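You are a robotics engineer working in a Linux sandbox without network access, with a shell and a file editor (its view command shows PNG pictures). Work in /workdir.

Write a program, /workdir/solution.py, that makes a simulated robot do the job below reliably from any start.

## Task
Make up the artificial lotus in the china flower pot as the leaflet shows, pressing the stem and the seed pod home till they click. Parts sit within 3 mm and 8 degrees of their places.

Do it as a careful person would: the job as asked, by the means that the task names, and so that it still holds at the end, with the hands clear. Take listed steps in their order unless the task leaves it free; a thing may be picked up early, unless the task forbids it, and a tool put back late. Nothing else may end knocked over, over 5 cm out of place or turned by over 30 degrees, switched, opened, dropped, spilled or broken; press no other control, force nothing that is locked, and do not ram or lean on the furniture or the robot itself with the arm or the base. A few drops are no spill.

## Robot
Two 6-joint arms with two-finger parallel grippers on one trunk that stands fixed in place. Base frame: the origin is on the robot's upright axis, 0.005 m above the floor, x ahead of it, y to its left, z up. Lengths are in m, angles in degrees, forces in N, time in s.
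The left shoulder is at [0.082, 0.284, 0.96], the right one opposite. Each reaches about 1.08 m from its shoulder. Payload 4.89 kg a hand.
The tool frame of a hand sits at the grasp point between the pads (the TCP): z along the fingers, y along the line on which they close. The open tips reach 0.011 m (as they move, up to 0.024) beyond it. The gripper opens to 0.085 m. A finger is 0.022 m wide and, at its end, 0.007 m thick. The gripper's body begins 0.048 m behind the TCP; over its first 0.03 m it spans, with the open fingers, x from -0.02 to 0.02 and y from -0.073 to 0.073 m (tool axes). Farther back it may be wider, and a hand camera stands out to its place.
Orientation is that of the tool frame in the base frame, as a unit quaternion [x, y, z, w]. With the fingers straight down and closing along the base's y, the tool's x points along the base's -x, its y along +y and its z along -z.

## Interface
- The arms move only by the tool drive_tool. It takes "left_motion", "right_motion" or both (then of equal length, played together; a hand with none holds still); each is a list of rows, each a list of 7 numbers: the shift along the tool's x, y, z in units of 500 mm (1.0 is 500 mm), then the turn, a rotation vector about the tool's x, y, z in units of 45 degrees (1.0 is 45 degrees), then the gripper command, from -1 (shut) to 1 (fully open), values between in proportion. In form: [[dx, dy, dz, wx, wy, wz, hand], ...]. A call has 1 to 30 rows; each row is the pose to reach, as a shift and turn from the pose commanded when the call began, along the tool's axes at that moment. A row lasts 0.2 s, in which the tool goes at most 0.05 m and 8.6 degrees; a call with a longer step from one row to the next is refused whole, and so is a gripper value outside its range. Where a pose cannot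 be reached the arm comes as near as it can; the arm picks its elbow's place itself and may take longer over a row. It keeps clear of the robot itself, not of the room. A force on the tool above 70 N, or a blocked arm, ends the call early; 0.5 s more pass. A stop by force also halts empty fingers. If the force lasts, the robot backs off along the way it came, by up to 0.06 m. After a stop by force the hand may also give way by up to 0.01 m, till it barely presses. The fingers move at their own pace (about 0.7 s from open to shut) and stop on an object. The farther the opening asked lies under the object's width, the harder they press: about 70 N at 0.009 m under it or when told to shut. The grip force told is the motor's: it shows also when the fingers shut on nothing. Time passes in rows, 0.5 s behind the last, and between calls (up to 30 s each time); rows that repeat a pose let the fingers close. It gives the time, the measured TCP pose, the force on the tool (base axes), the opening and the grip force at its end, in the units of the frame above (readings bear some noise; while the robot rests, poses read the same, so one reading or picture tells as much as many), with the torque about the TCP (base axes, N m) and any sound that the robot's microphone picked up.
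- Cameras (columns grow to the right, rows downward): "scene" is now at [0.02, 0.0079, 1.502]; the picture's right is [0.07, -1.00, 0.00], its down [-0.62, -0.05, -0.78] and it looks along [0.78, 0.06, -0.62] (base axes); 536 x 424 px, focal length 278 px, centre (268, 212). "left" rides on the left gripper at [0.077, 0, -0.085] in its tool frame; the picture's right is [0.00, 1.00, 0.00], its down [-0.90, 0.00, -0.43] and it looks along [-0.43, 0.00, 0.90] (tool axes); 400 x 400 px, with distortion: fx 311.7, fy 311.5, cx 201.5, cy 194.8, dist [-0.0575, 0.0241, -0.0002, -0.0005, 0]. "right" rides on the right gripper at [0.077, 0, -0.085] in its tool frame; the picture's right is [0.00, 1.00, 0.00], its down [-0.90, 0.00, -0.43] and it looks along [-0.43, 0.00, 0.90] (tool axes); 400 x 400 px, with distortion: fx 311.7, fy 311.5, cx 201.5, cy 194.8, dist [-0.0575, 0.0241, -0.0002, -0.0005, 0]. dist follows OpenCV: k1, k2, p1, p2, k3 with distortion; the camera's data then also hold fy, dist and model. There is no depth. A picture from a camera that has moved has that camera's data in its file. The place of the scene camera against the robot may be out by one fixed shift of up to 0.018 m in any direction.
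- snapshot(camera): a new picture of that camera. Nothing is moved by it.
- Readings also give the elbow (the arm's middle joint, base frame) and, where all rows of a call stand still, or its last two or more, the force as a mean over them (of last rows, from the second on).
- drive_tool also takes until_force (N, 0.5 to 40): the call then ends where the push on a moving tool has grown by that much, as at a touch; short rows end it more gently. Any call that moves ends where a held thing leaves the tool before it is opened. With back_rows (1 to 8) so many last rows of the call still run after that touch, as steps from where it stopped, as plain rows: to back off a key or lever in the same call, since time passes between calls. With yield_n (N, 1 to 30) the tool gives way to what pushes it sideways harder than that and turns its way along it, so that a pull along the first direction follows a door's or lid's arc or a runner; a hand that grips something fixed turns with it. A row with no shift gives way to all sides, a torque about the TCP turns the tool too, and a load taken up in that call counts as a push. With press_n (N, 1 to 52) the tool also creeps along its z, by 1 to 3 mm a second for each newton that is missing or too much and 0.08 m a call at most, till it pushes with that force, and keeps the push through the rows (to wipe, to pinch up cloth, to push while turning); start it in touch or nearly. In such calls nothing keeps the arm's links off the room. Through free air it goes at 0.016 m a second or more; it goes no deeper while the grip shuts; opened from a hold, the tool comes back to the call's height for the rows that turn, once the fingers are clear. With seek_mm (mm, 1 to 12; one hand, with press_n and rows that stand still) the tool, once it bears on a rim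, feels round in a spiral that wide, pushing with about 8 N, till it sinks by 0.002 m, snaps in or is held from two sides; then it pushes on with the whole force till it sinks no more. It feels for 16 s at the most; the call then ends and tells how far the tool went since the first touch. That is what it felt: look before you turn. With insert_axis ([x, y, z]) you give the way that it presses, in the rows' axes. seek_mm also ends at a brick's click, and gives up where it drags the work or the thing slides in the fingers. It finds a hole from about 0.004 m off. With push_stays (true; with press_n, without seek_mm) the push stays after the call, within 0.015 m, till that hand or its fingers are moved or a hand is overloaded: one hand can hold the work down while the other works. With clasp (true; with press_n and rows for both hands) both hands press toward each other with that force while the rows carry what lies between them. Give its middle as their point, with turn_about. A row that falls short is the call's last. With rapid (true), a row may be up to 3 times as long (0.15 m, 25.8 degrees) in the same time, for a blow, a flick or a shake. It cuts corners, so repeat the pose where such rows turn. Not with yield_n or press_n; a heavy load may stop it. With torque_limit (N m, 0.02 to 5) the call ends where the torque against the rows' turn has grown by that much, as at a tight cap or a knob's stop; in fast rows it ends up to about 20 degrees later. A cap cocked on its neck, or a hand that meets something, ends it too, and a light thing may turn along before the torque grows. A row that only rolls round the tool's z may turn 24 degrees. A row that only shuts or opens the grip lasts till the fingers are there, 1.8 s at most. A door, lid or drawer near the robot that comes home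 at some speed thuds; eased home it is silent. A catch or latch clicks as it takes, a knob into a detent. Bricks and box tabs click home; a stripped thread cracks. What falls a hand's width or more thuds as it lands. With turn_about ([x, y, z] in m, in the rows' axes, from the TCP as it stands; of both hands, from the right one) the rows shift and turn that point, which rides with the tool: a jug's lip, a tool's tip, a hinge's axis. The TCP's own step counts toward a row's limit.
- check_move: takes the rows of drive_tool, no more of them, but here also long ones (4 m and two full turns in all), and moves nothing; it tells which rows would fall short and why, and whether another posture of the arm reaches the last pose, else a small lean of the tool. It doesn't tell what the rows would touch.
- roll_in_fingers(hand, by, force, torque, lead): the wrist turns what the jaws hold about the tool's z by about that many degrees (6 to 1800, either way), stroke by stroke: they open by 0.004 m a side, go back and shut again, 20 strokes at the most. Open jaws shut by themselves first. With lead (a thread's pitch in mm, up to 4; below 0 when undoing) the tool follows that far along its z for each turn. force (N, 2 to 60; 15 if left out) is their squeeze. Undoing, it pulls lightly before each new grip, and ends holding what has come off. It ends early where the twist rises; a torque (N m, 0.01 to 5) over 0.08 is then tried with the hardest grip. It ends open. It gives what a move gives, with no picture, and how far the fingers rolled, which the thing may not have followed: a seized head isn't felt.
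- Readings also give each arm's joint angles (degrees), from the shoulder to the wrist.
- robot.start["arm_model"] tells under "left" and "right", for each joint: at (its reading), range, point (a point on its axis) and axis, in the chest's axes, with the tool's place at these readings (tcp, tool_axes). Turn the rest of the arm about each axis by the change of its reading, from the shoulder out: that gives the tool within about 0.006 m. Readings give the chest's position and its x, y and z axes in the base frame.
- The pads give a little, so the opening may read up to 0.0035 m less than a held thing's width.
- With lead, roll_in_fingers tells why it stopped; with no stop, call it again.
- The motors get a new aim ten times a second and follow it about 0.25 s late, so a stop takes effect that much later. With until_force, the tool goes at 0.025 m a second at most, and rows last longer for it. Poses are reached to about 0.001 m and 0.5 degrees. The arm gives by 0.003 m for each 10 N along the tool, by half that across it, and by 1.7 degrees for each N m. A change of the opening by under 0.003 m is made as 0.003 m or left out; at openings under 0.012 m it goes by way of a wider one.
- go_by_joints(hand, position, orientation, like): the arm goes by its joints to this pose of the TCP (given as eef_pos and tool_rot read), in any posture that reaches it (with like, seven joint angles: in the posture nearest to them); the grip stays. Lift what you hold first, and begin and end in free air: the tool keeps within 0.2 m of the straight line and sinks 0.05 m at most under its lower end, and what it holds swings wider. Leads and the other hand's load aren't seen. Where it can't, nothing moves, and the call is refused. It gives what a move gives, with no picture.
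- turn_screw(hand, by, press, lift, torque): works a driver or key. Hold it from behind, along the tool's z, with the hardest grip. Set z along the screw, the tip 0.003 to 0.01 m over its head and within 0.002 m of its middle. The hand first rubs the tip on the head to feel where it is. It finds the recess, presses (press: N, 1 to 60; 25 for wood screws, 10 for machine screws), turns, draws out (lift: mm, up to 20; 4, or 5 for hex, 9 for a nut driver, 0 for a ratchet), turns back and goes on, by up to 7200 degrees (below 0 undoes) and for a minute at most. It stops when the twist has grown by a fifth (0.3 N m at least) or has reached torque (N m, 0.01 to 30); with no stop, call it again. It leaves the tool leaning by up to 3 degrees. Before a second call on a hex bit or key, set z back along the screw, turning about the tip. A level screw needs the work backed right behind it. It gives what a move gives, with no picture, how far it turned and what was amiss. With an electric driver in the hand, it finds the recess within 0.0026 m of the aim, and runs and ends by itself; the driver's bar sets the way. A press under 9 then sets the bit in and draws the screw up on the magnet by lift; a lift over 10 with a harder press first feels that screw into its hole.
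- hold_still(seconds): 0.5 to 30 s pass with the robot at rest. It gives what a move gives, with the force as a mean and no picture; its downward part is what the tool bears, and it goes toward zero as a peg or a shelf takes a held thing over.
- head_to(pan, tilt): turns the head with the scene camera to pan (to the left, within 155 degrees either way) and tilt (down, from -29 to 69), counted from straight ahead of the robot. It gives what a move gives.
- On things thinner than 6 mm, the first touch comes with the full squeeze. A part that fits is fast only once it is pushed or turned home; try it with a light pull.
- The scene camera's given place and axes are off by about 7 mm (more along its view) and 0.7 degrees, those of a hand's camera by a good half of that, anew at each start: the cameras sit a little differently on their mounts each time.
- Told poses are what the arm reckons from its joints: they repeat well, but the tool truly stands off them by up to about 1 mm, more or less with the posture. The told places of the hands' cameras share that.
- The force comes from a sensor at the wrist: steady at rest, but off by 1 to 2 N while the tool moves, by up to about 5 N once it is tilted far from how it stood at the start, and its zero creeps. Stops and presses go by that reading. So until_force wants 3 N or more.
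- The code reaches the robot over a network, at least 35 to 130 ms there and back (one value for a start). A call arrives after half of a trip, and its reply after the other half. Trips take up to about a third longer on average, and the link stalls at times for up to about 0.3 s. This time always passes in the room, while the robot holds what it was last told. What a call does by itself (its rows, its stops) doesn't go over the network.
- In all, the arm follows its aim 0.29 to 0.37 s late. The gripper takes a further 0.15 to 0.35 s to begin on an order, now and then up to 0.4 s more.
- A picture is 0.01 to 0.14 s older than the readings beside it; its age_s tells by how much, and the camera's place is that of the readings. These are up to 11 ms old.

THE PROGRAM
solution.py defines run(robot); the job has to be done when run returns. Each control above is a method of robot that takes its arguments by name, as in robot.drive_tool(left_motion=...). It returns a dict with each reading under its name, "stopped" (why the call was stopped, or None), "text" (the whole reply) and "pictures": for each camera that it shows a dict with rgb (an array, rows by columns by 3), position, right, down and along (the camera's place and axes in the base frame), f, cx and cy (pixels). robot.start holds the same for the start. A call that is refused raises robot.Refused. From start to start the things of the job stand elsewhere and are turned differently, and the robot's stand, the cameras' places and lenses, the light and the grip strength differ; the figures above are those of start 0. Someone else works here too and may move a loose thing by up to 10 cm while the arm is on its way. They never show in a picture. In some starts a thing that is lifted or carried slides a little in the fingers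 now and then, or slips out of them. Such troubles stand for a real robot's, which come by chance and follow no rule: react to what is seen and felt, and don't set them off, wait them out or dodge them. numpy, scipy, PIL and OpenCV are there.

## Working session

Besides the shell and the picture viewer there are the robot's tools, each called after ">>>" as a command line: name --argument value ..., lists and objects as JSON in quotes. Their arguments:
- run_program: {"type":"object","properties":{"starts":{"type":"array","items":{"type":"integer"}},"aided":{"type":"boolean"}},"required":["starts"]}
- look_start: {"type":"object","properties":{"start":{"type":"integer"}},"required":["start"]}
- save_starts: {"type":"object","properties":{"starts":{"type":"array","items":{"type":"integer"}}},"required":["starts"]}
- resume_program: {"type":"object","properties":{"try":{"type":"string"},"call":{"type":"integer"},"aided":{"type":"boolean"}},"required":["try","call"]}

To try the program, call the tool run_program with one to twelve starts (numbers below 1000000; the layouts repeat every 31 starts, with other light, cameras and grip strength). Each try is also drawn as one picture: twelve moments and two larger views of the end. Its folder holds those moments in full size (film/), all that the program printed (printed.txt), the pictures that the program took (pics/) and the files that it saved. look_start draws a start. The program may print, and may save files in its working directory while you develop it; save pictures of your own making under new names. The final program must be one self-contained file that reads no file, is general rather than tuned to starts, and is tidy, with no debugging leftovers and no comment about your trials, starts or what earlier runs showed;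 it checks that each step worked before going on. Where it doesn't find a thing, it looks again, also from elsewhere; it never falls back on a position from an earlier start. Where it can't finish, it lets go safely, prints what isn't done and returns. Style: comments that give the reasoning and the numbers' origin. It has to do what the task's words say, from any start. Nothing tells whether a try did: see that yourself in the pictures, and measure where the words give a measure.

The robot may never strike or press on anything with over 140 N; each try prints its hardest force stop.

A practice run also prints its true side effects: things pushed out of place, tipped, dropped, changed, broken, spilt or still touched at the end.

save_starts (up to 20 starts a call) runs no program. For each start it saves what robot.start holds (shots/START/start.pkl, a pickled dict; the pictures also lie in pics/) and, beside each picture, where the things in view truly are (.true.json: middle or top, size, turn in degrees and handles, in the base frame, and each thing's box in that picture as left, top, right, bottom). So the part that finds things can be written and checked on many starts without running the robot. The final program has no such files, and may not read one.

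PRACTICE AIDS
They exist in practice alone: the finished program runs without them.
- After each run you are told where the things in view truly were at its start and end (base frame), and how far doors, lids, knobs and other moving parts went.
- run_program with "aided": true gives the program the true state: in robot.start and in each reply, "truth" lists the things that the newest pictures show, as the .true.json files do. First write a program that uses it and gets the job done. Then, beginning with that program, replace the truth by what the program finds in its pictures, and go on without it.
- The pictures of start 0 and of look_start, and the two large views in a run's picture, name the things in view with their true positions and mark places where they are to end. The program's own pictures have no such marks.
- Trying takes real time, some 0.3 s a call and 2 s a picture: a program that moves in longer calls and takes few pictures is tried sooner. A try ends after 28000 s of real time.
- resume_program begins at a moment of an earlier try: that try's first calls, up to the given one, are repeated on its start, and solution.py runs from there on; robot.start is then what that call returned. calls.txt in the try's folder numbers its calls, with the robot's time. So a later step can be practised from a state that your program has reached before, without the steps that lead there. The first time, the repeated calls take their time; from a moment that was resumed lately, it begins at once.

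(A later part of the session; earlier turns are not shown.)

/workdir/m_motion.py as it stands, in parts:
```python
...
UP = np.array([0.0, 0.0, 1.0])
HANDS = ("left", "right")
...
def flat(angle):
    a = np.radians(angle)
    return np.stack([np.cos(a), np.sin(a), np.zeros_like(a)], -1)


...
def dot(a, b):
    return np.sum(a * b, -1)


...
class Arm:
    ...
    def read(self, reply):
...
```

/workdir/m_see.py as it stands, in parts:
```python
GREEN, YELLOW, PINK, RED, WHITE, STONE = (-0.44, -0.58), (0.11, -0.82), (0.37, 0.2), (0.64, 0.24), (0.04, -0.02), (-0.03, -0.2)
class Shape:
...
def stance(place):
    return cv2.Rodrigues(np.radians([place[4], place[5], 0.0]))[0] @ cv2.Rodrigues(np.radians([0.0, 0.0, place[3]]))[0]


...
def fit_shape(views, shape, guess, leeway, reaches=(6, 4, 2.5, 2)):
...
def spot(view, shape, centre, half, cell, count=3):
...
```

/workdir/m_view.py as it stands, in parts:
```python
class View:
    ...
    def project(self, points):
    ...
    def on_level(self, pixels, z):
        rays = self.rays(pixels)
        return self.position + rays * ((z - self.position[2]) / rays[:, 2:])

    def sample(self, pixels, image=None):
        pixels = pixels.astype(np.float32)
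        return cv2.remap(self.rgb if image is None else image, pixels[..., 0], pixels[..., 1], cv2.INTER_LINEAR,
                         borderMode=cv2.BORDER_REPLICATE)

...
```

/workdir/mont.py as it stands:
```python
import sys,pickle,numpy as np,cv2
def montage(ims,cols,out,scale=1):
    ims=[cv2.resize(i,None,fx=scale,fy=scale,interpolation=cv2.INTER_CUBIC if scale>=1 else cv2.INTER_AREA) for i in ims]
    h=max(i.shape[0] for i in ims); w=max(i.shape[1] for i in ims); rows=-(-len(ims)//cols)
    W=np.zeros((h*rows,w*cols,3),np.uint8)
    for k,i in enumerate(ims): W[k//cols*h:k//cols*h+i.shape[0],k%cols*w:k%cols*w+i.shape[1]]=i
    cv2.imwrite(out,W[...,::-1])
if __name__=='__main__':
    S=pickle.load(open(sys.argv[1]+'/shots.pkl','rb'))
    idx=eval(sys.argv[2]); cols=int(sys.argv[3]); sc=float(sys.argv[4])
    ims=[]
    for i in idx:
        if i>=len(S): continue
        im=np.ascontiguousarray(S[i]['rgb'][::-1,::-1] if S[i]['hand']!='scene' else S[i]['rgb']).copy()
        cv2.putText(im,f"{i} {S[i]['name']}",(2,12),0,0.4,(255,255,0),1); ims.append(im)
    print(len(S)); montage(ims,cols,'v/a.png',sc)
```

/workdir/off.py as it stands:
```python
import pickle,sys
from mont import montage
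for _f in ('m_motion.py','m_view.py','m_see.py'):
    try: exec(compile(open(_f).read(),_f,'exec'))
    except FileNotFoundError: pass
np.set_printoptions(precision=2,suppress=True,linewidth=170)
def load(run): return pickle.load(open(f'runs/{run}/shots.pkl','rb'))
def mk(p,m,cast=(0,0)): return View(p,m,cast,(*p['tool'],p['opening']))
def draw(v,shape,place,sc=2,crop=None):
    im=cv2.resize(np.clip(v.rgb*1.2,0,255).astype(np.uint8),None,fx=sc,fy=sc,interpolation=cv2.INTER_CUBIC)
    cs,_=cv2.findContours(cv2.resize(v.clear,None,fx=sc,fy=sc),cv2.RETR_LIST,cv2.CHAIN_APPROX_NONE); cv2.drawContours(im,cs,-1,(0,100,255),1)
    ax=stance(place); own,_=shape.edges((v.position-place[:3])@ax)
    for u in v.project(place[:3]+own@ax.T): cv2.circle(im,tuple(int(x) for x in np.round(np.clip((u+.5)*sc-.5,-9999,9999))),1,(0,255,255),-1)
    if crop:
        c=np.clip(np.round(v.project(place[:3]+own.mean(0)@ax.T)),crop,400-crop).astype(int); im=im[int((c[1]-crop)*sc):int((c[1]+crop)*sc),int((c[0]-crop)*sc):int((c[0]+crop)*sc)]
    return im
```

View /workdir/v/a.png

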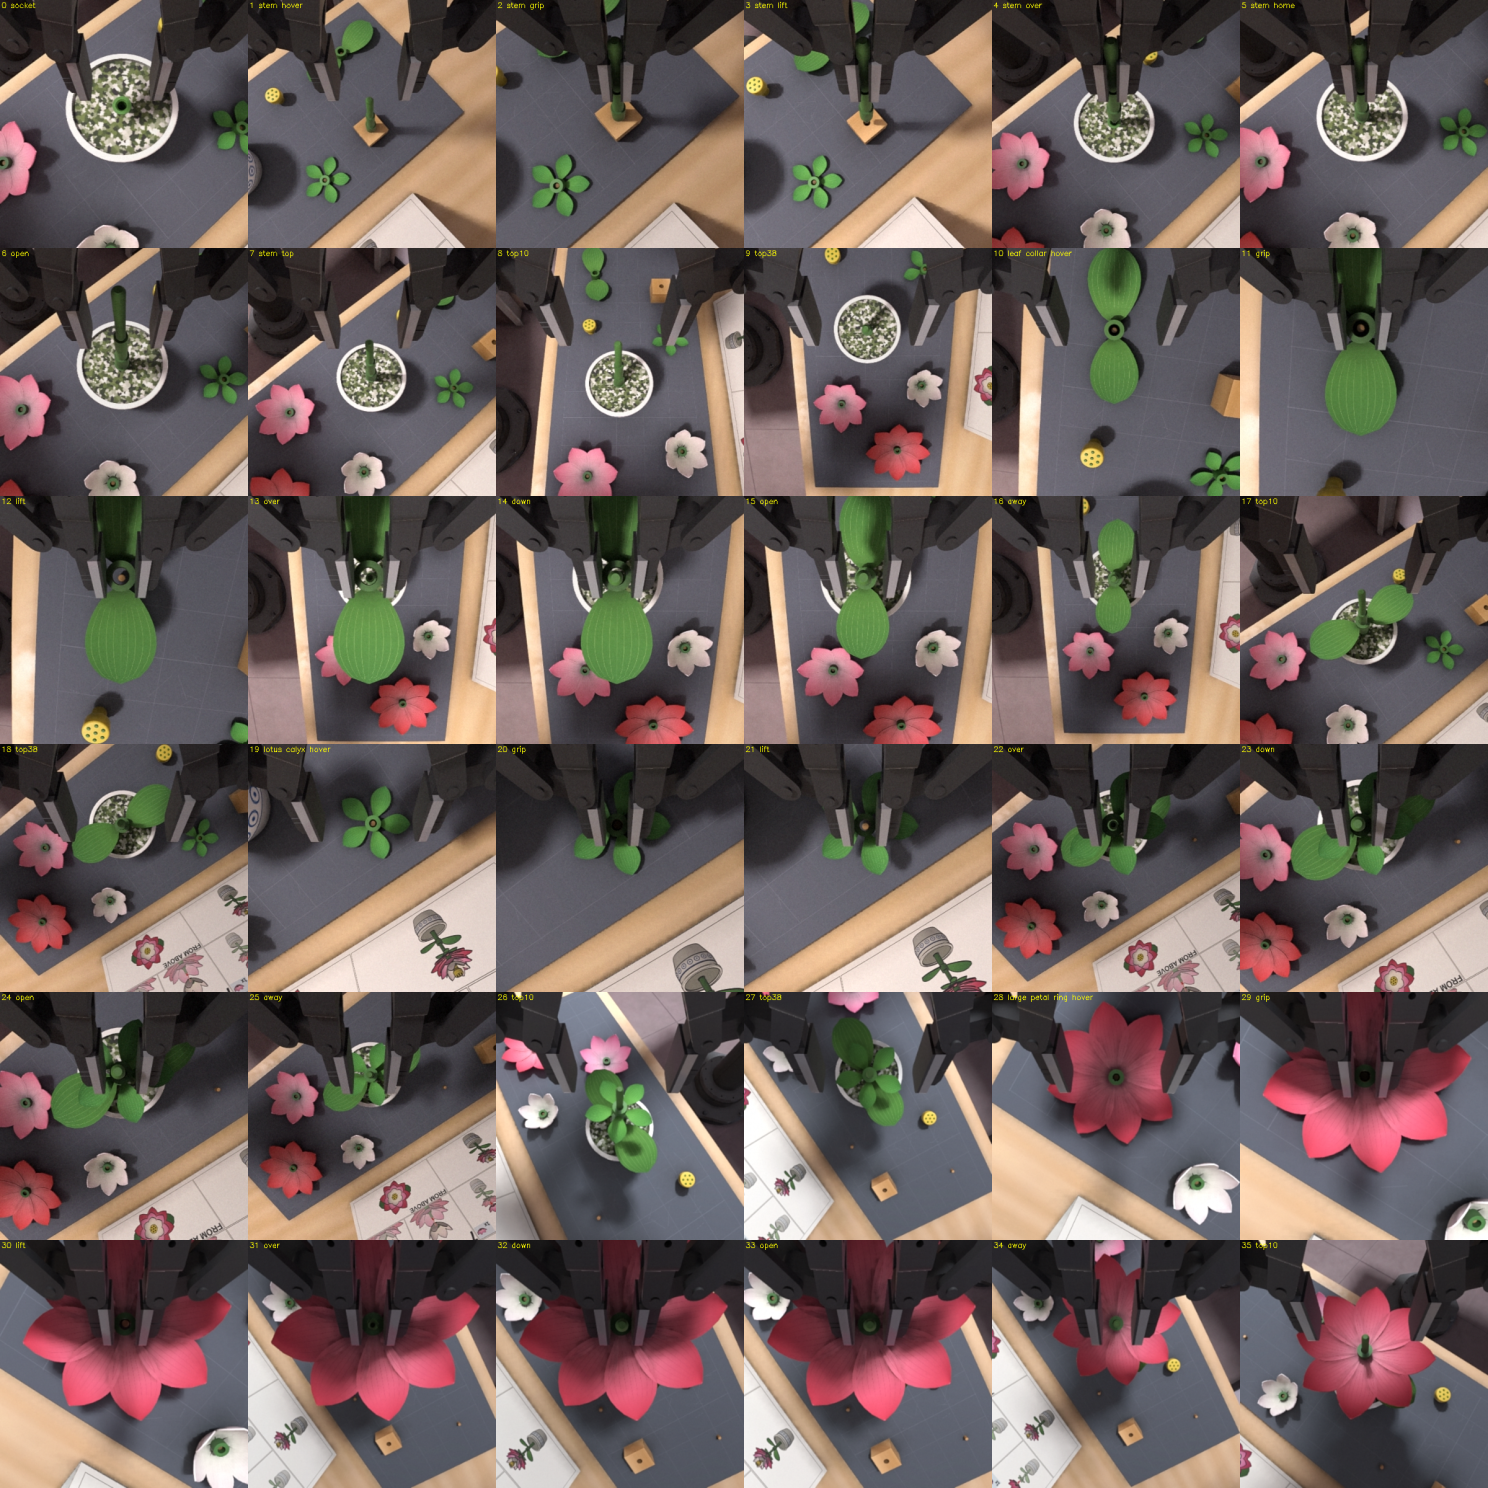

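View /workdir/start0/pics/000_scene.png

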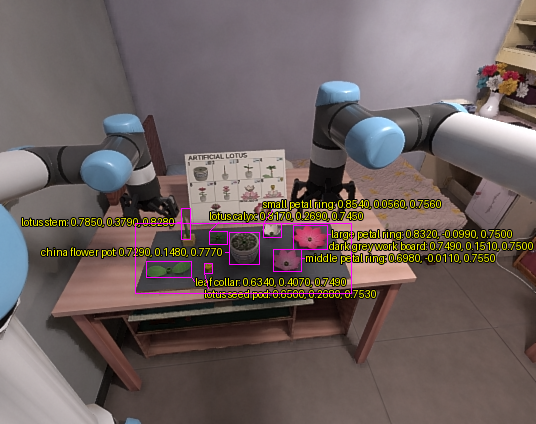

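```bash
cd /workdir && cat ex3.py; cat t9.py | head -40; ls shots/0 shots/0/pics; python3 -c "
import json,pickle
print(json.dumps(json.load(open('shots/0/pics/000_scene.true.json')))[:1500])
s=pickle.load(open('shots/0/start.pkl','rb')); print(s.keys()); print({k:(v if k!='rgb' else v.shape) for k,v in s['pictures']['scene'].items()})
"; nproc
```

```text
def main(robot):
    T=dict(TRUTH); pot=T['china flower pot']; f=pot['yaw']+90; z0=pot['foot_top_z'][0]
    O=np.array([*pot['centre'][:2],z0]); room=Room(O+0.02*flat(f),f); ex,ey=flat(f-90),flat(f)
    def P(n,h): return np.array([*TRUTH[n]['centre'][:2],z0+h])
    room.posts=[(O,0.055,z0+0.075),(P('lotus stem',0),0.015,z0+0.175)]
    arms={h:Arm(robot,h) for h in HANDS}
    for h,a in arms.items(): go(room,a,park_pose(room,h,f+SIDE[h]*70))
    def best(h,t,dist,pref_h,pref_t):
        C=np.array([view_pose(t,f+SIDE[h]*y,ti,dist) for y in np.arange(-20,200,5.) for ti in np.arange(0,66,5.)])
        e=room.ease(h,C); sc=np.minimum(e,0.3)*1000-abs(SIDE[h]*(C[:,3]-f)-pref_h)*0.3-abs(C[:,4]-pref_t)
        return C[sc.argmax()],e[sc.argmax()]
    for h,a in arms.items():
        s=SIDE[h]
        for u in (0.27,0.05):
            q,e=best(h,O+s*u*ex-0.08*ey,0.38,50,38); go(room,a,q); snap(a,'over')
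        for d,ph,pt,back in ((0.2,40,38,0.03),(0.17,20,60,0.03),(0.17,30,10,0.03),(0.17,100,15,0.03),(0.17,90,55,0.03),(0.3,50,45,0.1)):
            q,e=best(h,O+UP*0.07,d,ph,pt)
            q,e=best(h,O+UP*0.07-back*tool_axes(q[3],q[4])[:,0],d,SIDE[h]*(q[3]-f),q[4])
            if e>0: go(room,a,q); snap(a,'cal')
        for n,z in (('leaf collar',0.016),('lotus stem',0.17),('lotus calyx',0.012),('lotus seed pod',0.028),('middle petal ring',0.012),('small petal ring',0.012),('large petal ring',0.012)):
            if ('ring' in n)!=(h=='right'): continue
            for d,pt in ((0.18,38),(0.18,10)):
                q,e=best(h,P(n,z),d,40,pt)
                if e>0: go(room,a,q); snap(a,n)
        go(room,a,park_pose(room,h,a.at[3]))
from off import *
M=pickle.load(open('mounts.pkl','rb'))
D={'leaf collar':(2,[(14,7,5),(24,16,8),(36,23.5,11),(49,26,14),(62,22.5,16),(72,14,18),(77.5,0,18)],[(0,6.3,16,16)],0),
'lotus calyx':(5,[(11,4,4),(17,8,6),(24,10,8),(31,8,9),(39,0,10)],[(0,4.1,12,16)],0.0037),
'large petal ring':(8,[(46,19,14),(54,15.5,17),(62,9.5,19.5),(70,0,22)],[(0,4.1,12,16)],0),
'middle petal ring':(7,[(35,16.5,20),(42,13.5,24),(48,8.5,28),(53.5,0,32)],[(0,4.1,12,16)],0.0026),
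'small petal ring':(6,[(22.5,12.5,23),(28,11,26),(33,7,30),(37.5,0,34)],[(0,4.1,12,16)],0),
'lotus seed pod':(6,[],[(0,1.9,26.5,8),(8,1.9,26.5,8)],0),
'china flower pot':(1,[],[(0,45,74.5,48),(0,52,72,48),(0,9,75,24)],0)}
SS={s:load(f'008_start{s}') for s in (18,0,1,14,19,24)}; SS[18]+=load('005_start18')
for n,(fold,pet,circ,off) in D.items():
    G=[]
    for s,S in SS.items():
        P=[p for p in S if p['name']==n or (n[0]=='c' and p['name']=='cal' and p['hand']=='left')]
        if s==0 and 'pod' in n: continue
        t=P[0]['truth'][n]; z0=t['foot_top_z'][0]
        G.append([[mk(p,M[s,p['hand']]) for p in P],np.array([*(np.array([*t['centre'][:2],z0])-off*flat(t['yaw'])),t['yaw'],0,0])])
    T=[g[1].copy() for g in G]
    x=np.r_[np.ravel(pet),np.ravel([c[:3] for c in circ])]; x0=x.copy(); k=len(pet)*3
    def sh(x): return Shape(n,fold,x[:k].reshape(-1,3),[(a[0]*(c[0]>0),a[1],a[2],c[3]) for a,c in zip(x[k:].reshape(-1,3),circ)])
    for reach in (6,4,3,2):
        s_=sh(x); E=[]
        for g in G:
            g[1],q=fit_shape(g[0],s_,g[1],[.003,.003,0,5,0,0],(reach,))
            for v in g[0]:
                own,px,nm,_=find_edges(v,s_,g[1],reach); idx=np.linalg.norm(own[:,None]-s_.points,axis=2).argmin(1); E.append((v,g[1],idx,px,nm))
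        def f(x):
            P=sh(x).points
            return np.concatenate([dot(v.project(pl[:3]+P[idx]@stance(pl).T)-px,nm) for v,pl,idx,px,nm in E]+[(x-x0)*np.resize([1,.3,.1],len(x))])
        r=least_squares(f,x,loss='soft_l1',f_scale=0.4); x=r.x
    print(n,np.round(x.reshape(-1,3),1).tolist(),np.median(abs(r.fun)).round(2))
    for g,t in zip(G,T):
        pl,q=fit_shape(g[0],sh(x),g[1],[.003,.003,.003,5,0,0]); print('    ',(pl-t)[:4]*[1000,1000,1000,1],round(q,2),end='')
    print()
shots/0:
pics
start.pkl

shots/0/pics:
000_left.json
000_left.png
000_left.true.json
000_right.json
000_right.png
000_right.true.json
000_scene.json
000_scene.png
000_scene.true.json
{"time_s": 0.0, "things": [{"name": "china flower pot", "centre": [0.729, 0.148, 0.777], "size": [0.104, 0.104, 0.075], "yaw": -81.0, "tilt": 0, "foot_top_z": [0.739, 0.814], "box": [229, 232, 259, 264]}, {"name": "leaf collar", "centre": [0.634, 0.407, 0.749], "size": [0.155, 0.051, 0.019], "yaw": -73.0, "tilt": 0, "foot_top_z": [0.739, 0.758], "box": [146, 261, 191, 277]}, {"name": "lotus calyx", "centre": [0.817, 0.269, 0.745], "size": [0.071, 0.075, 0.012], "yaw": -81.0, "tilt": 0, "foot_top_z": [0.739, 0.751], "box": [209, 231, 227, 244]}, {"name": "large petal ring", "centre": [0.832, -0.099, 0.75], "size": [0.14, 0.14, 0.022], "yaw": -81.0, "tilt": 0, "foot_top_z": [0.739, 0.762], "box": [293, 225, 327, 249]}, {"name": "middle petal ring", "centre": [0.698, -0.011, 0.755], "size": [0.102, 0.104, 0.032], "yaw": -81.0, "tilt": 0, "foot_top_z": [0.739, 0.771], "box": [273, 249, 301, 271]}, {"name": "small petal ring", "centre": [0.854, 0.056, 0.756], "size": [0.075, 0.066, 0.034], "yaw": -81.0, "tilt": 0, "foot_top_z": [0.739, 0.774], "box": [263, 223, 281, 237]}, {"name": "lotus stem", "centre": [0.785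, 0.379, 0.828], "size": [0.015, 0.015, 0.167], "yaw": -81.0, "tilt": 0, "foot_top_z": [0.744, 0.911], "box": [181, 208, 190, 239]}, {"name": "lotus seed pod", "centre": [0.65, 0.268, 0.753], "size": [0.026, 0.026, 0.028], "yaw": -81.0, "tilt": 0, "foot_top_z": [0.739, 0.767], "box": [204, 263, 212, 273]}, {"name": "dark grey work board", "centre": [0.749, 0.151, 0.75], "si
dict_keys(['stopped', 'text', 'time', 'left_eef_pos', 'left_tool_rot', 'left_contact_force', 'left_moment', 'left_opening', 'left_gripper_force', 'left_joint angles', 'left_elbow', 'right_eef_pos', 'right_tool_rot', 'right_contact_force', 'right_moment', 'right_opening', 'right_gripper_force', 'right_joint angles', 'right_elbow', 'chest position', 'chest axes', 'head pan, tilt', 'pictures', 'arm_model'])
{'position': array([0.02  , 0.0079, 1.502 ]), 'right': array([ 0.0738, -0.9973,  0.    ]), 'down': array([-0.6231, -0.0461, -0.7808]), 'along': array([ 0.7787,  0.0577, -0.6248]), 'f': 277.6, 'cx': 268.0, 'cy': 212.0, 'age_s': 0.026, 'rgb': (424, 536, 3)}
2
```

```bash
cd /workdir && cat > m_parts.py <<'EOF'


BOARD_SIZE = (0.74, 0.3)


def find_board(view):
    cell, half = 0.005, 200
    wide, deep = (round(size / 2 / cell) for size in BOARD_SIZE)

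    def match(z, facings):
        middle = np.array([0.7, 0.0, z])
        plan = cv2.GaussianBlur(view.plan(middle, half * cell, cell, view.tone)[..., 2], (0, 0), 1.0)
        for facing in facings:
            turned = cv2.warpAffine(plan, cv2.getRotationMatrix2D((half, half), float(facing), 1), plan.shape, borderMode=cv2.BORDER_REPLICATE)
            ahead = cv2.blur(np.tanh((np.roll(turned, -2, 1) - np.roll(turned, 2, 1)) / 0.2), (1, 2 * wide + 1))
            across = cv2.blur(np.tanh((np.roll(turned, -2, 0) - np.roll(turned, 2, 0)) / 0.2), (2 * deep + 1, 1))
            sides = [np.roll(ahead, -deep, 1), -np.roll(ahead, deep, 1), np.roll(across, -wide, 0), -np.roll(across, wide, 0)]
            score = (sum(sides) + 2 * np.minimum(sides[0], sides[1])) / 6
            y, x = np.unravel_index(score.argmax(), score.shape)
            yield score[y, x], facing, middle + cell * ((x - half) * flat(facing) + (y - half) * flat(facing + 90))

    _, facing, centre = max((m for z in np.arange(0.6, 0.92, 0.03) for m in match(z, np.arange(-60, 61, 3.0))), key=lambda m: m[0])
    return max((m for z in centre[2] + np.arange(-0.03, 0.031, 0.005) for m in match(z, facing + np.arange(-2, 2.1, 0.5))), key=lambda m: m[0])
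EOF
sed -i "s/'m_see.py')/'m_see.py','m_parts.py')/" off.py
cat > t10.py <<'EOF'
from off import *
import json,time
for s in range(31):
    st=pickle.load(open(f'shots/{s}/start.pkl','rb')); T={t['name']:t for t in json.load(open(f'shots/{s}/pics/000_scene.true.json'))['things']}
    pot=T['china flower pot']; t0=time.time(); sc,f,c=find_board(View(st['pictures']['scene']))
    O=np.array([*pot['centre'][:2],pot['foot_top_z'][0]])+0.02*flat(pot['yaw']+90.)
    print(s,round(sc,2),round(f-pot['yaw']-90,1),((c-O)*1000).round(),round(time.time()-t0,1),end=' | ' if s%2==0 else '\n')
EOF
python3 t10.py
```

```text
0 0.84 -0.5 [ -1.   3. -29.] 0.9 | 1 0.76 -6.5 [-925.  598.  192.] 0.9
2 0.77 1.5 [ 0. 15.  5.] 0.8 | 3 0.82 0.5 [-10.  17.  -2.] 0.8
4 0.67 -1.0 [  2. -15.  -2.] 0.8 | 5 0.66 -5.5 [-949.  857.   10.] 0.8
6 0.6 -0.5 [6. 8. 5.] 0.8 | 7 0.67 0.5 [7. 7. 0.] 0.8
8 0.74 0.5 [-6.  6. -5.] 0.8 | 9 0.53 0.5 [ 13.  50. -30.] 0.8
10 0.7 0.5 [ 4. -5. -1.] 0.8 | 11 0.83 0.0 [-16.  -7.   2.] 0.8
12 0.85 -0.5 [ 4.  2. -2.] 0.8 | 13 0.74 0.5 [  6.  14. -10.] 0.8
14 0.51 0.0 [ -9.  16. -28.] 0.8 | 15 0.6 -12.0 [-990.  612.   48.] 0.8
16 0.73 0.5 [-15.  -6.  -9.] 0.8 | 17 0.67 -13.0 [-919.  643.  168.] 0.8
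18 0.77 0.0 [ 29.  -9. -24.] 0.8 | 19 0.8 0.5 [-14.  -5.  -1.] 0.8
20 0.74 0.0 [  1. -29. -15.] 0.8 | 21 0.85 0.5 [-12.  20.  -8.] 0.8
22 0.84 -0.5 [  9.   5. -12.] 0.8 | 23 0.84 0.0 [-8.  2. -3.] 0.7
24 0.73 0.5 [ -5. -10.  -5.] 0.8 | 25 0.82 -2.0 [  2.  -6. -16.] 0.8
26 0.67 0.5 [ 16.   7. -25.] 0.8 | 27 0.61 0.5 [ 10. -13.   6.] 0.8
28 0.73 -0.5 [-18.  -6.  -4.] 0.8 | 29 0.8 0.0 [-8. -1. 12.] 0.8
30 0.69 0.5 [-3. 11. -4.] 0.8 | 
```

```bash
cd /workdir && python3 - <<'EOF'
import re
s=open('m_parts.py').read()
s=s.replace("""        plan = cv2.GaussianBlur(view.plan(middle, half * cell, cell, view.tone)[..., 2], (0, 0), 1.0)
""","""        plan = cv2.GaussianBlur(view.plan(middle, half * cell, cell, np.where(view.clear, view.tone[..., 2], np.nan)), (0, 0), 1.0)
""")
s=s.replace("""            ahead = cv2.blur(np.tanh((np.roll(turned, -2, 1) - np.roll(turned, 2, 1)) / 0.2), (1, 2 * wide + 1))
            across = cv2.blur(np.tanh((np.roll(turned, -2, 0) - np.roll(turned, 2, 0)) / 0.2), (2 * deep + 1, 1))
""","""            ahead, across = (cv2.blur(np.nan_to_num(np.tanh((np.roll(turned, -2, axis) - np.roll(turned, 2, axis)) / 0.2)), box)
                             for axis, box in ((1, (1, 2 * wide + 1)), (0, (2 * deep + 1, 1))))
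""")
open('m_parts.py','w').write(s)
EOF
python3 t10.py; python3 mont.py runs/008_start19 'range(0,8)' 4 0.9
```

```text
0 0.84 -0.5 [ -1.   3. -29.] 1.1 | 1 0.72 0.0 [ 4. 17. -3.] 1.1
2 0.77 1.5 [ 0. 15.  5.] 1.1 | 3 0.82 0.5 [-10.  17.  -2.] 1.1
4 0.67 -1.0 [  2. -15.  -2.] 1.1 | 5 0.64 -1.5 [ 2. -2. -5.] 1.1
6 0.6 -0.5 [6. 8. 5.] 1.0 | 7 0.67 0.5 [7. 7. 0.] 1.1
8 0.74 0.5 [-6.  6. -5.] 1.0 | 9 0.53 0.5 [ 13.  50. -30.] 1.1
10 0.7 0.5 [ 4. -5. -1.] 1.1 | 11 0.83 0.0 [-16.  -7.   2.] 1.1
12 0.85 -0.5 [ 4.  2. -2.] 1.1 | 13 0.74 0.5 [  6.  14. -10.] 1.1
14 0.51 0.0 [ -9.  16. -28.] 1.1 | 15 0.58 0.0 [-15.   7. -17.] 1.1
16 0.73 0.5 [-15.  -6.  -9.] 1.1 | 17 0.65 -0.5 [-19.  -2.  -7.] 1.1
18 0.77 0.0 [ 29.  -9. -24.] 1.1 | 19 0.8 0.5 [-14.  -5.  -1.] 1.1
20 0.74 0.0 [  1. -29. -15.] 1.1 | 21 0.85 0.5 [-12.  20.  -8.] 1.1
22 0.84 -0.5 [  9.   5. -12.] 1.1 | 23 0.84 0.0 [-8.  2. -3.] 1.1
24 0.73 0.5 [ -5. -10.  -5.] 1.2 | 25 0.82 -2.0 [  2.  -6. -16.] 1.2
26 0.67 0.5 [ 16.   7. -25.] 1.2 | 27 0.61 0.5 [ 10. -13.   6.] 1.2
28 0.73 -0.5 [-18.  -6.  -4.] 1.2 | 29 0.8 0.0 [-8. -1. 12.] 1.2
30 0.69 0.5 [-3. 11. -4.] 1.2 | 30
```

View /workdir/v/a.png

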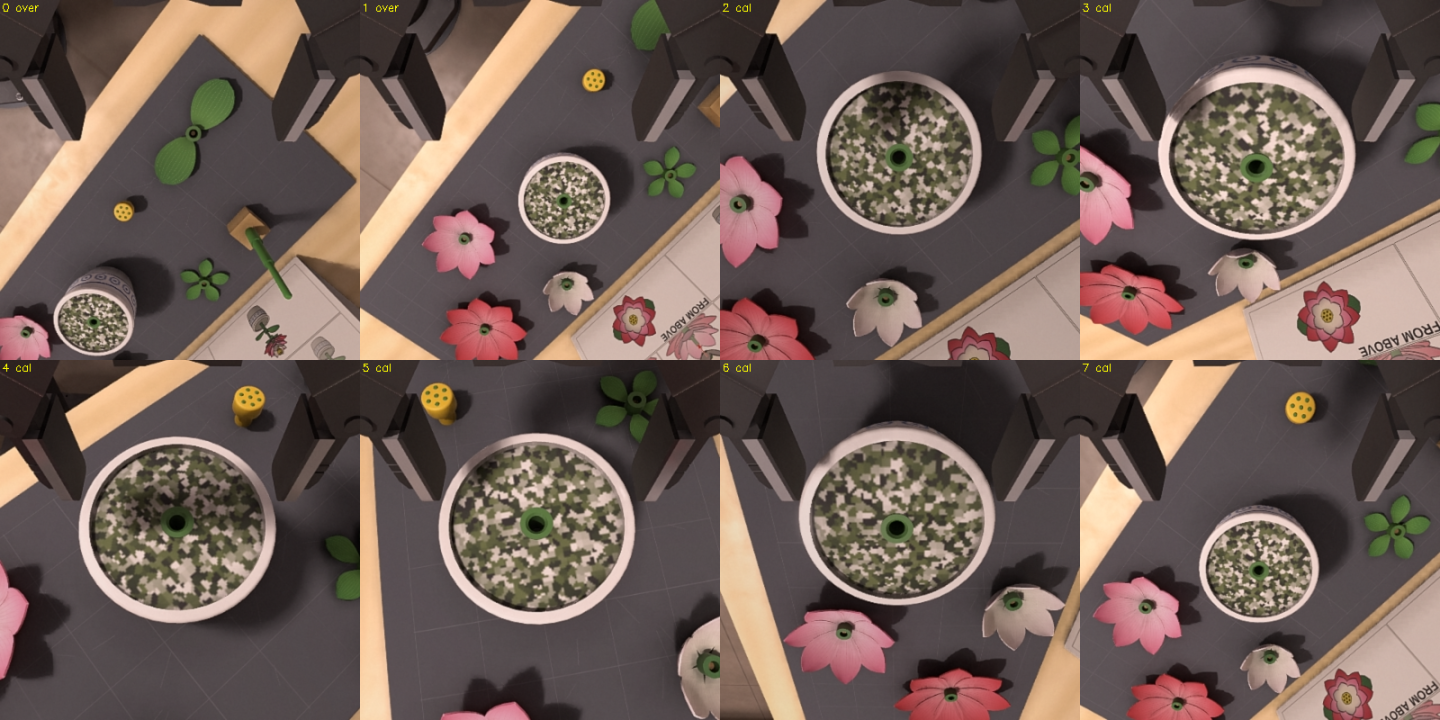

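```bash
cd /workdir && cat > t11.py <<'EOF'
from off import *
M=pickle.load(open('mounts.pkl','rb'))
for s in (18,0,1,14,19,24):
  S=load(f'008_start{s}')
  for h in HANDS:
    P=[p for p in S if p['name']=='cal' and p['hand']==h]
    if len(P)<4 or (s,h) not in M: continue
    t=P[0]['truth']['china flower pot']; O=np.array([*t['centre'][:2],t['foot_top_z'][0]])
    V=[mk(p,M[s,h]) for p in P]
    out=[]
    for nm,r0,sign,span in (('outer',.052,-1,.003),('inner',.0465,1,.002),('hole',.005,1,.002)):
        E=[]
        for v in V:
            a=np.arange(0,360,5.); r=np.linspace(r0-span,r0+span,41)
            pts=O+UP*.075+r[None,:,None]*flat(a)[:,None]
            px=v.project(pts); g=v.sample(px).sum(-1); cl=v.sample(px,v.clear).min(1)>0
            d=sign*(g[:,4:]-g[:,:-4]); k=d.argmax(1)+2
            e=px[np.arange(len(a)),k]
            far=dot(flat(a),v.position-O)<r0
            ok=cl&(far if nm=='outer' else True)
            E.append((v,e[ok]))
        def f(x): return np.concatenate([np.linalg.norm((v.on_level(e,O[2]+x[2]/1000)-O)[:,:2]*1000-x[:2],axis=1)-x[3] for v,e in E])
        r=least_squares(f,[0,0,75,r0*1000],loss='cauchy',f_scale=0.2)
        out.append(f"{nm} {r.x.round(1)} {np.median(abs(r.fun)):.2f}")
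    print(s,h,*out)
EOF
python3 t11.py
```

```text
18 left outer [ 0.5 -0.3 76.9 52.9] 0.11 inner [ 0.5 -0.3 77.6 46.9] 0.16 hole [ 0.6 -0.3 73.7  4.5] 0.11
18 right outer [-0.5  0.3 76.9 53. ] 0.12 inner [-0.4  0.3 78.  46.8] 0.16 hole [-0.5  0.3 73.9  4.4] 0.13
0 left outer [-0.1  0.1 76.9 52.7] 0.12 inner [-0.   0.2 77.4 46.7] 0.13 hole [-0.1  0.2 73.4  4.4] 0.14
0 right outer [-0.6 -0.5 77.1 52.8] 0.13 inner [-0.5 -0.5 77.9 46.8] 0.19 hole [-0.7 -0.6 74.1  4.5] 0.14
1 left outer [-0.  -0.9 76.9 53.1] 0.12 inner [ 0.1 -0.9 78.3 46.9] 0.19 hole [ 0.  -1.  74.2  4.4] 0.12
1 right outer [ 0.6 -1.  77.4 52.9] 0.12 inner [ 0.5 -0.9 78.3 46.7] 0.24 hole [ 0.6 -1.1 74.5  4.5] 0.12
14 left outer [-0.3 -0.4 76.4 53. ] 0.14 inner [-0.2 -0.3 77.6 46.9] 0.15 hole [-0.3 -0.4 73.5  4.4] 0.16
14 right outer [-0.2 -0.8 76.9 53. ] 0.13 inner [-0.2 -0.7 77.5 46.9] 0.18 hole [-0.2 -0.8 73.8  4.5] 0.12
19 left outer [-0.4 -0.5 76.7 52.7] 0.20 inner [-0.4 -0.4 77.1 46.8] 0.21 hole [-0.5 -0.7 73.4  4.6] 0.27
19 right outer [-0.2 -0.4 76.8 52.8] 0.10 inner [-0.1 -0.3 77.5 46.9] 0.12 hole [-0.2 -0.3 73.4  4.5] 0.12
24 left outer [ 0.6  1.  76.5 52.9] 0.12 inner [ 0.6  1.  77.5 46.9] 0.17 hole [ 0.1  0.4 74.1  5.1] 0.40
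24 right outer [ 0.2  0.5 76.5 53. ] 0.14 inner [ 0.2  0.5 77.9 46.7] 0.17 hole [ 0.2  0.6 73.6  4.4] 0.15
```

```bash
cd /workdir && cat >> m_parts.py <<'EOF'


POT = Shape("pot", circles=[(0, 46.8, 77.7, 36), (0, 4.45, 73.8, 8)], drums=[(52.9, 60, 76.9, "top")])
STEM = Shape("stem", drums=[(3.5, 110, 167, "top sides"), (5.5, 60, 110, "sides"), (7.5, 25, 60, "sides")])
LEAVES = Shape("leaf collar", 2, [(13.9, 12.8, 7.4), (23.8, 19.6, 10.9), (36, 24.6, 14.6), (48.9, 26, 17.4), (61.5, 22.4, 18.8),
                                  (71.5, 14.2, 19.5), (77.6, 0.6, 18.5)], [(0, 5.5, 16.2, 12)], colours=[(45, 17, 2, 0, GREEN)])
CALYX = Shape("calyx", 5, [(11, 4.9, 3.5), (18, 9, 4.9), (25, 10.8, 6), (32.5, 8.6, 6.3), (39.1, 1.7, 5.5)], [(0, 3.7, 12, 12)],
              colours=[(25, 6, 5, 0, GREEN)])
LARGE = Shape("large petal ring", 8, [(46, 19.4, 16.1), (53.9, 16.9, 18), (63.4, 9.8, 20.5), (70.1, 0.5, 21.7)], [(0, 3.6, 12, 12)],
              colours=[(50, 17, 8, 0, RED)])
MIDDLE = Shape("middle petal ring", 7, [(35, 17.2, 20.4), (41.8, 14.8, 24.5), (48.8, 8.5, 29.1), (53.6, 0.9, 32)], [(0, 3.6, 12, 12)],
               colours=[(38, 21, 7, 0, PINK)])
SMALL = Shape("small petal ring", 6, [(22.5, 13.2, 17.1), (28.2, 14, 22.5), (34, 8.4, 29.8), (37.6, 0.5, 34.8)], [(0, 3.6, 12, 12)],
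              colours=[(26, 19, 6, 0, WHITE)])
POD = Shape("seed pod", 6, circles=[(0, 1.7, 28.1, 6), (7.8, 1.6, 28.1, 6)], drums=[(13, 14, 27, "top")], colours=[(10.5, 28, 6, 30, YELLOW)])
EOF
cat > t12.py <<'EOF'
from off import *
import time
M=pickle.load(open('mounts.pkl','rb'))
N={'china flower pot':(POT,0),'leaf collar':(LEAVES,0),'lotus calyx':(CALYX,.0037),'large petal ring':(LARGE,0),'middle petal ring':(MIDDLE,.0026),'small petal ring':(SMALL,0),'lotus seed pod':(POD,0)}
for s in (18,0,1,14,19,24):
  S=load(f'008_start{s}')
  for p in [p for p in S if p['name']=='over']:
    T=p['truth']; t=T['china flower pot']; O=np.array([*t['centre'][:2],t['foot_top_z'][0]])
    m=M.get((s,p['hand']),np.zeros(7))
    c=[q for q in S if q['name']=='cal' and q['hand']==p['hand']][0]; v=mk(c,m)
    cast=np.median(v.sample(v.project(O+UP*.0775+.05*flat(np.arange(0,360,5.)))[None],v.tone)[0],0)[:2]
    v=mk(p,m,cast); print(s,p['hand'][0],end=' ')
    for n,(sh,off) in N.items():
        t=T[n]; P=np.array([*t['centre'][:2],O[2]])-off*flat(t['yaw']); t0=time.time()
        R=spot(v,sh,O,0.45,0.002,2); px=v.project(P+UP*.02); vis=v.sample(px[None,None],v.clear)[0,0]
        e=np.linalg.norm(R[0][0][:2]-P[:2])
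        print(f"{sh.name[:4]}{'+' if vis else '-'}{'ok' if e<.006 else 'NO'} {R[0][1]:.2f}/{R[1][1]:.2f} {time.time()-t0:.1f}s",end=' | ')
    print()
EOF
python3 t12.py
```

```text
18 l pot+ok 0.84/0.54 0.1s | leaf+ok 0.90/0.54 0.6s | caly+ok 0.72/0.24 0.2s | larg-NO 0.25/0.18 0.2s | midd+ok 0.46/0.21 0.2s | smal-NO 0.20/0.19 0.2s | seed+ok 0.35/0.14 0.1s | 
18 l pot+ok 0.85/0.44 0.1s | leaf-NO 0.26/0.26 0.6s | caly+ok 0.77/0.19 0.2s | larg-ok 0.44/0.29 0.2s | midd+ok 0.65/0.28 0.2s | smal+ok 0.34/0.24 0.2s | seed+ok 0.39/0.15 0.1s | 
18 r pot+ok 0.81/0.59 0.1s | leaf-NO 0.27/0.26 0.6s | caly-NO 0.24/0.17 0.2s | larg-ok 0.67/0.37 0.2s | midd+ok 0.68/0.28 0.2s | smal+ok 0.36/0.22 0.2s | seed+ok 0.27/0.24 0.1s | 
18 r pot+ok 0.87/0.50 0.1s | leaf+ok 0.86/0.43 0.6s | caly+ok 0.73/0.27 0.2s | larg-NO 0.31/0.25 0.3s | midd+ok 0.66/0.40 0.2s | smal+ok 0.37/0.23 0.2s | seed+ok 0.35/0.11 0.1s | 
0 l pot+ok 0.83/0.55 0.1s | leaf+ok 0.89/0.56 0.6s | caly+ok 0.73/0.24 0.2s | larg-NO 0.19/0.19 0.3s | midd+ok 0.46/0.21 0.2s | smal-NO 0.19/0.19 0.2s | seed+ok 0.36/0.19 0.1s | 
0 l pot+ok 0.86/0.45 0.1s | leaf-NO 0.29/0.28 0.6s | caly+ok 0.77/0.26 0.2s | larg+ok 0.31/0.24 0.2s | midd+ok 0.65/0.25 0.2s | smal+ok 0.33/0.22 0.2s | seed+ok 0.37/0.15 0.1s | 
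0 r pot+ok 0.80/0.55 0.1s | leaf-NO 0.27/0.26 0.6s | caly-ok 0.29/0.22 0.2s | larg+ok 0.26/0.23 0.3s | midd+ok 0.47/0.23 0.2s | smal+ok 0.35/0.23 0.2s | seed+ok 0.25/0.19 0.1s | 
0 r pot+ok 0.85/0.48 0.1s | leaf+ok 0.88/0.46 0.6s | caly+ok 0.75/0.26 0.2s | larg-NO 0.36/0.26 0.3s | midd+ok 0.43/0.32 0.2s | smal+ok 0.37/0.21 0.2s | seed+ok 0.35/0.15 0.1s | 
1 l pot+ok 0.83/0.54 0.1s | leaf+ok 0.91/0.57 0.6s | caly+ok 0.75/0.24 0.2s | larg-NO 0.21/0.15 0.2s | midd+ok 0.48/0.24 0.2s | smal-NO 0.19/0.18 0.2s | seed+ok 0.36/0.15 0.1s | 
1 l pot+ok 0.84/0.49 0.1s | leaf-NO 0.30/0.29 0.6s | caly+ok 0.78/0.28 0.2s | larg-ok 0.26/0.24 0.3s | midd+ok 0.65/0.31 0.2s | smal+ok 0.35/0.23 0.2s | seed+ok 0.42/0.14 0.1s | 
1 r pot+ok 0.78/0.57 0.1s | leaf-NO 0.27/0.27 0.6s | caly-NO 0.23/0.18 0.2s | larg+ok 0.46/0.24 0.2s | midd+ok 0.68/0.23 0.2s | smal+ok 0.37/0.21 0.2s | seed+ok 0.30/0.21 0.1s | 
1 r pot+ok 0.85/0.50 0.1s | leaf+ok 0.88/0.47 0.6s | caly+ok 0.76/0.25 0.2s | larg-NO 0.34/0.28 0.3s | midd+ok 0.67/0.35 0.2s | smal+ok 0.39/0.24 0.2s | seed+ok 0.36/0.14 0.1s | 
14 l pot+ok 0.81/0.51 0.1s | leaf+ok 0.91/0.56 0.6s | caly+ok 0.75/0.23 0.2s | larg-NO 0.13/0.13 0.2s | midd+ok 0.37/0.29 0.2s | smal-NO 0.19/0.18 0.2s | seed+ok 0.36/0.19 0.1s | 
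14 l pot+ok 0.85/0.45 0.1s | leaf-NO 0.25/0.24 0.6s | caly+ok 0.78/0.25 0.2s | larg+ok 0.52/0.24 0.2s | midd+ok 0.68/0.27 0.2s | smal+ok 0.33/0.21 0.2s | seed+ok 0.39/0.17 0.1s | 
14 r pot+ok 0.82/0.56 0.1s | leaf-NO 0.27/0.26 0.6s | caly-NO 0.25/0.18 0.2s | larg+ok 0.71/0.22 0.2s | midd+ok 0.72/0.22 0.2s | smal+ok 0.37/0.18 0.2s | seed+ok 0.25/0.23 0.1s | 
14 r pot+ok 0.87/0.43 0.1s | leaf+ok 0.86/0.49 0.6s | caly+ok 0.75/0.27 0.2s | larg-NO 0.26/0.25 0.2s | midd-ok 0.39/0.27 0.2s | smal+ok 0.42/0.23 0.2s | seed+ok 0.37/0.17 0.1s | 
19 l pot+ok 0.83/0.52 0.1s | leaf+ok 0.90/0.59 0.6s | caly+ok 0.74/0.24 0.2s | larg-NO 0.13/0.13 0.3s | midd+ok 0.41/0.25 0.2s | smal-NO 0.20/0.20 0.2s | seed+ok 0.35/0.20 0.1s | 
19 l pot+ok 0.84/0.45 0.1s | leaf-NO 0.25/0.24 0.6s | caly+ok 0.77/0.29 0.2s | larg+ok 0.59/0.24 0.3s | midd+ok 0.66/0.26 0.2s | smal+ok 0.36/0.23 0.2s | seed+ok 0.42/0.18 0.1s | 
19 r pot+ok 0.80/0.52 0.1s | leaf-NO 0.31/0.30 0.6s | caly-ok 0.35/0.27 0.2s | larg+ok 0.72/0.18 0.3s | midd+ok 0.69/0.20 0.2s | smal+ok 0.38/0.24 0.2s | seed+ok 0.27/0.16 0.1s | 
19 r pot+ok 0.87/0.42 0.1s | leaf+ok 0.87/0.46 0.6s | caly+ok 0.75/0.25 0.2s | larg-NO 0.31/0.23 0.3s | midd+ok 0.69/0.32 0.3s | smal+ok 0.40/0.23 0.2s | seed+ok 0.36/0.24 0.1s | 
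24 l pot+ok 0.82/0.57 0.1s | leaf+ok 0.90/0.51 0.7s | caly+ok 0.73/0.25 0.2s | larg-NO 0.15/0.12 0.3s | midd+ok 0.41/0.26 0.2s | smal-NO 0.19/0.19 0.2s | seed+ok 0.37/0.18 0.1s | 
24 l pot+ok 0.84/0.42 0.1s | leaf-NO 0.27/0.25 0.6s | caly+ok 0.78/0.31 0.2s | larg+ok 0.44/0.24 0.3s | midd+ok 0.67/0.23 0.2s | smal+ok 0.35/0.22 0.2s | seed+ok 0.40/0.27 0.1s | 
24 r pot+ok 0.79/0.52 0.1s | leaf-NO 0.29/0.29 0.6s | caly-NO 0.18/0.16 0.2s | larg+ok 0.68/0.27 0.3s | midd+ok 0.70/0.22 0.2s | smal+ok 0.36/0.21 0.2s | seed+ok 0.28/0.21 0.1s | 
24 r pot+ok 0.87/0.48 0.1s | leaf+ok 0.86/0.46 0.6s | caly+ok 0.75/0.26 0.2s | larg-NO 0.29/0.25 0.3s | midd+ok 0.59/0.34 0.3s | smal+ok 0.38/0.24 0.2s | seed+ok 0.35/0.12 0.1s | 
```

```bash
cd /workdir && cat >> off.py <<'EOF'
NAMES={'china flower pot':('POT',0),'lotus stem':('STEM',0),'leaf collar':('LEAVES',0),'lotus calyx':('CALYX',.0037),'large petal ring':('LARGE',0),'middle petal ring':('MIDDLE',.0026),'small petal ring':('SMALL',0),'lotus seed pod':('POD',0)}
def true_place(p,n):
    t=p['truth'][n]; return np.array([*(np.array([*t['centre'][:2],t['foot_top_z'][0]])-NAMES[n][1]*flat(t['yaw'])),t['yaw'],0,0])
def shp(n): return globals()[NAMES[n][0]]
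def cast_of(S,h,m):
    c=[q for q in S if q['name']=='cal' and q['hand']==h][0]; v=mk(c,m); O=true_place(c,'china flower pot')[:3]
    return np.median(v.sample(v.project(O+UP*.0775+.05*flat(np.arange(0,360,5.)))[None],v.tone)[0],0)[:2]
EOF
cat > t13.py <<'EOF'
from off import *
M=pickle.load(open('mounts.pkl','rb')); ims=[]
for n,crop,sc in (('small petal ring',100,1.8),('lotus seed pod',45,4),('lotus stem',90,2)):
  for s in (18,19):
    S=load(f'008_start{s}'); P=[p for p in S if p['name']==n]; h=P[0]['hand']
    V=[mk(p,M[s,h],cast_of(S,h,M[s,h])) for p in P]; t=true_place(P[0],n)
    pl,q=fit_shape(V,shp(n),t,[.003,.003,.003,5,0,0]); print(n,(pl-t)*[1000,1000,1000,1,1,1],q)
    for v in V:
        ims.append(draw(v,shp(n),pl,sc,crop))
        for pr,c in shp(n).colours: print(v.sample(v.project(pl[:3]+pr@stance(pl).T)[None],v.tone)[0].mean(0))
montage(ims,4,'v/a.png')
EOF
python3 t13.py
```

```text
small petal ring [-0.46  0.25  0.26 -0.25  0.    0.  ] 0.9523809523809523
[ 0.06 -0.01  2.67]
[ 0.04 -0.02  2.98]
small petal ring [ 0.64  0.15 -0.79  0.1   0.    0.  ] 0.9940476190476191
[ 0.03 -0.05  3.09]
[ 0.03 -0.05  3.07]
lotus seed pod [ 0.28 -0.21  0.   -0.14  0.    0.  ] 1.0
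[ 0.1  -0.7   2.86]
[ 0.09 -0.72  3.06]
lotus seed pod [ 0.16 -0.4   0.3   0.04  0.    0.  ] 0.9754098360655737
[ 0.19 -0.91  2.75]
[ 0.17 -0.95  2.85]
lotus stem [-0.09  0.21 -1.79 -2.24  0.    0.  ] 0.8958333333333334
lotus stem [-0.42 -0.7  -2.86 -0.    0.    0.  ] 0.8493150684931506
```

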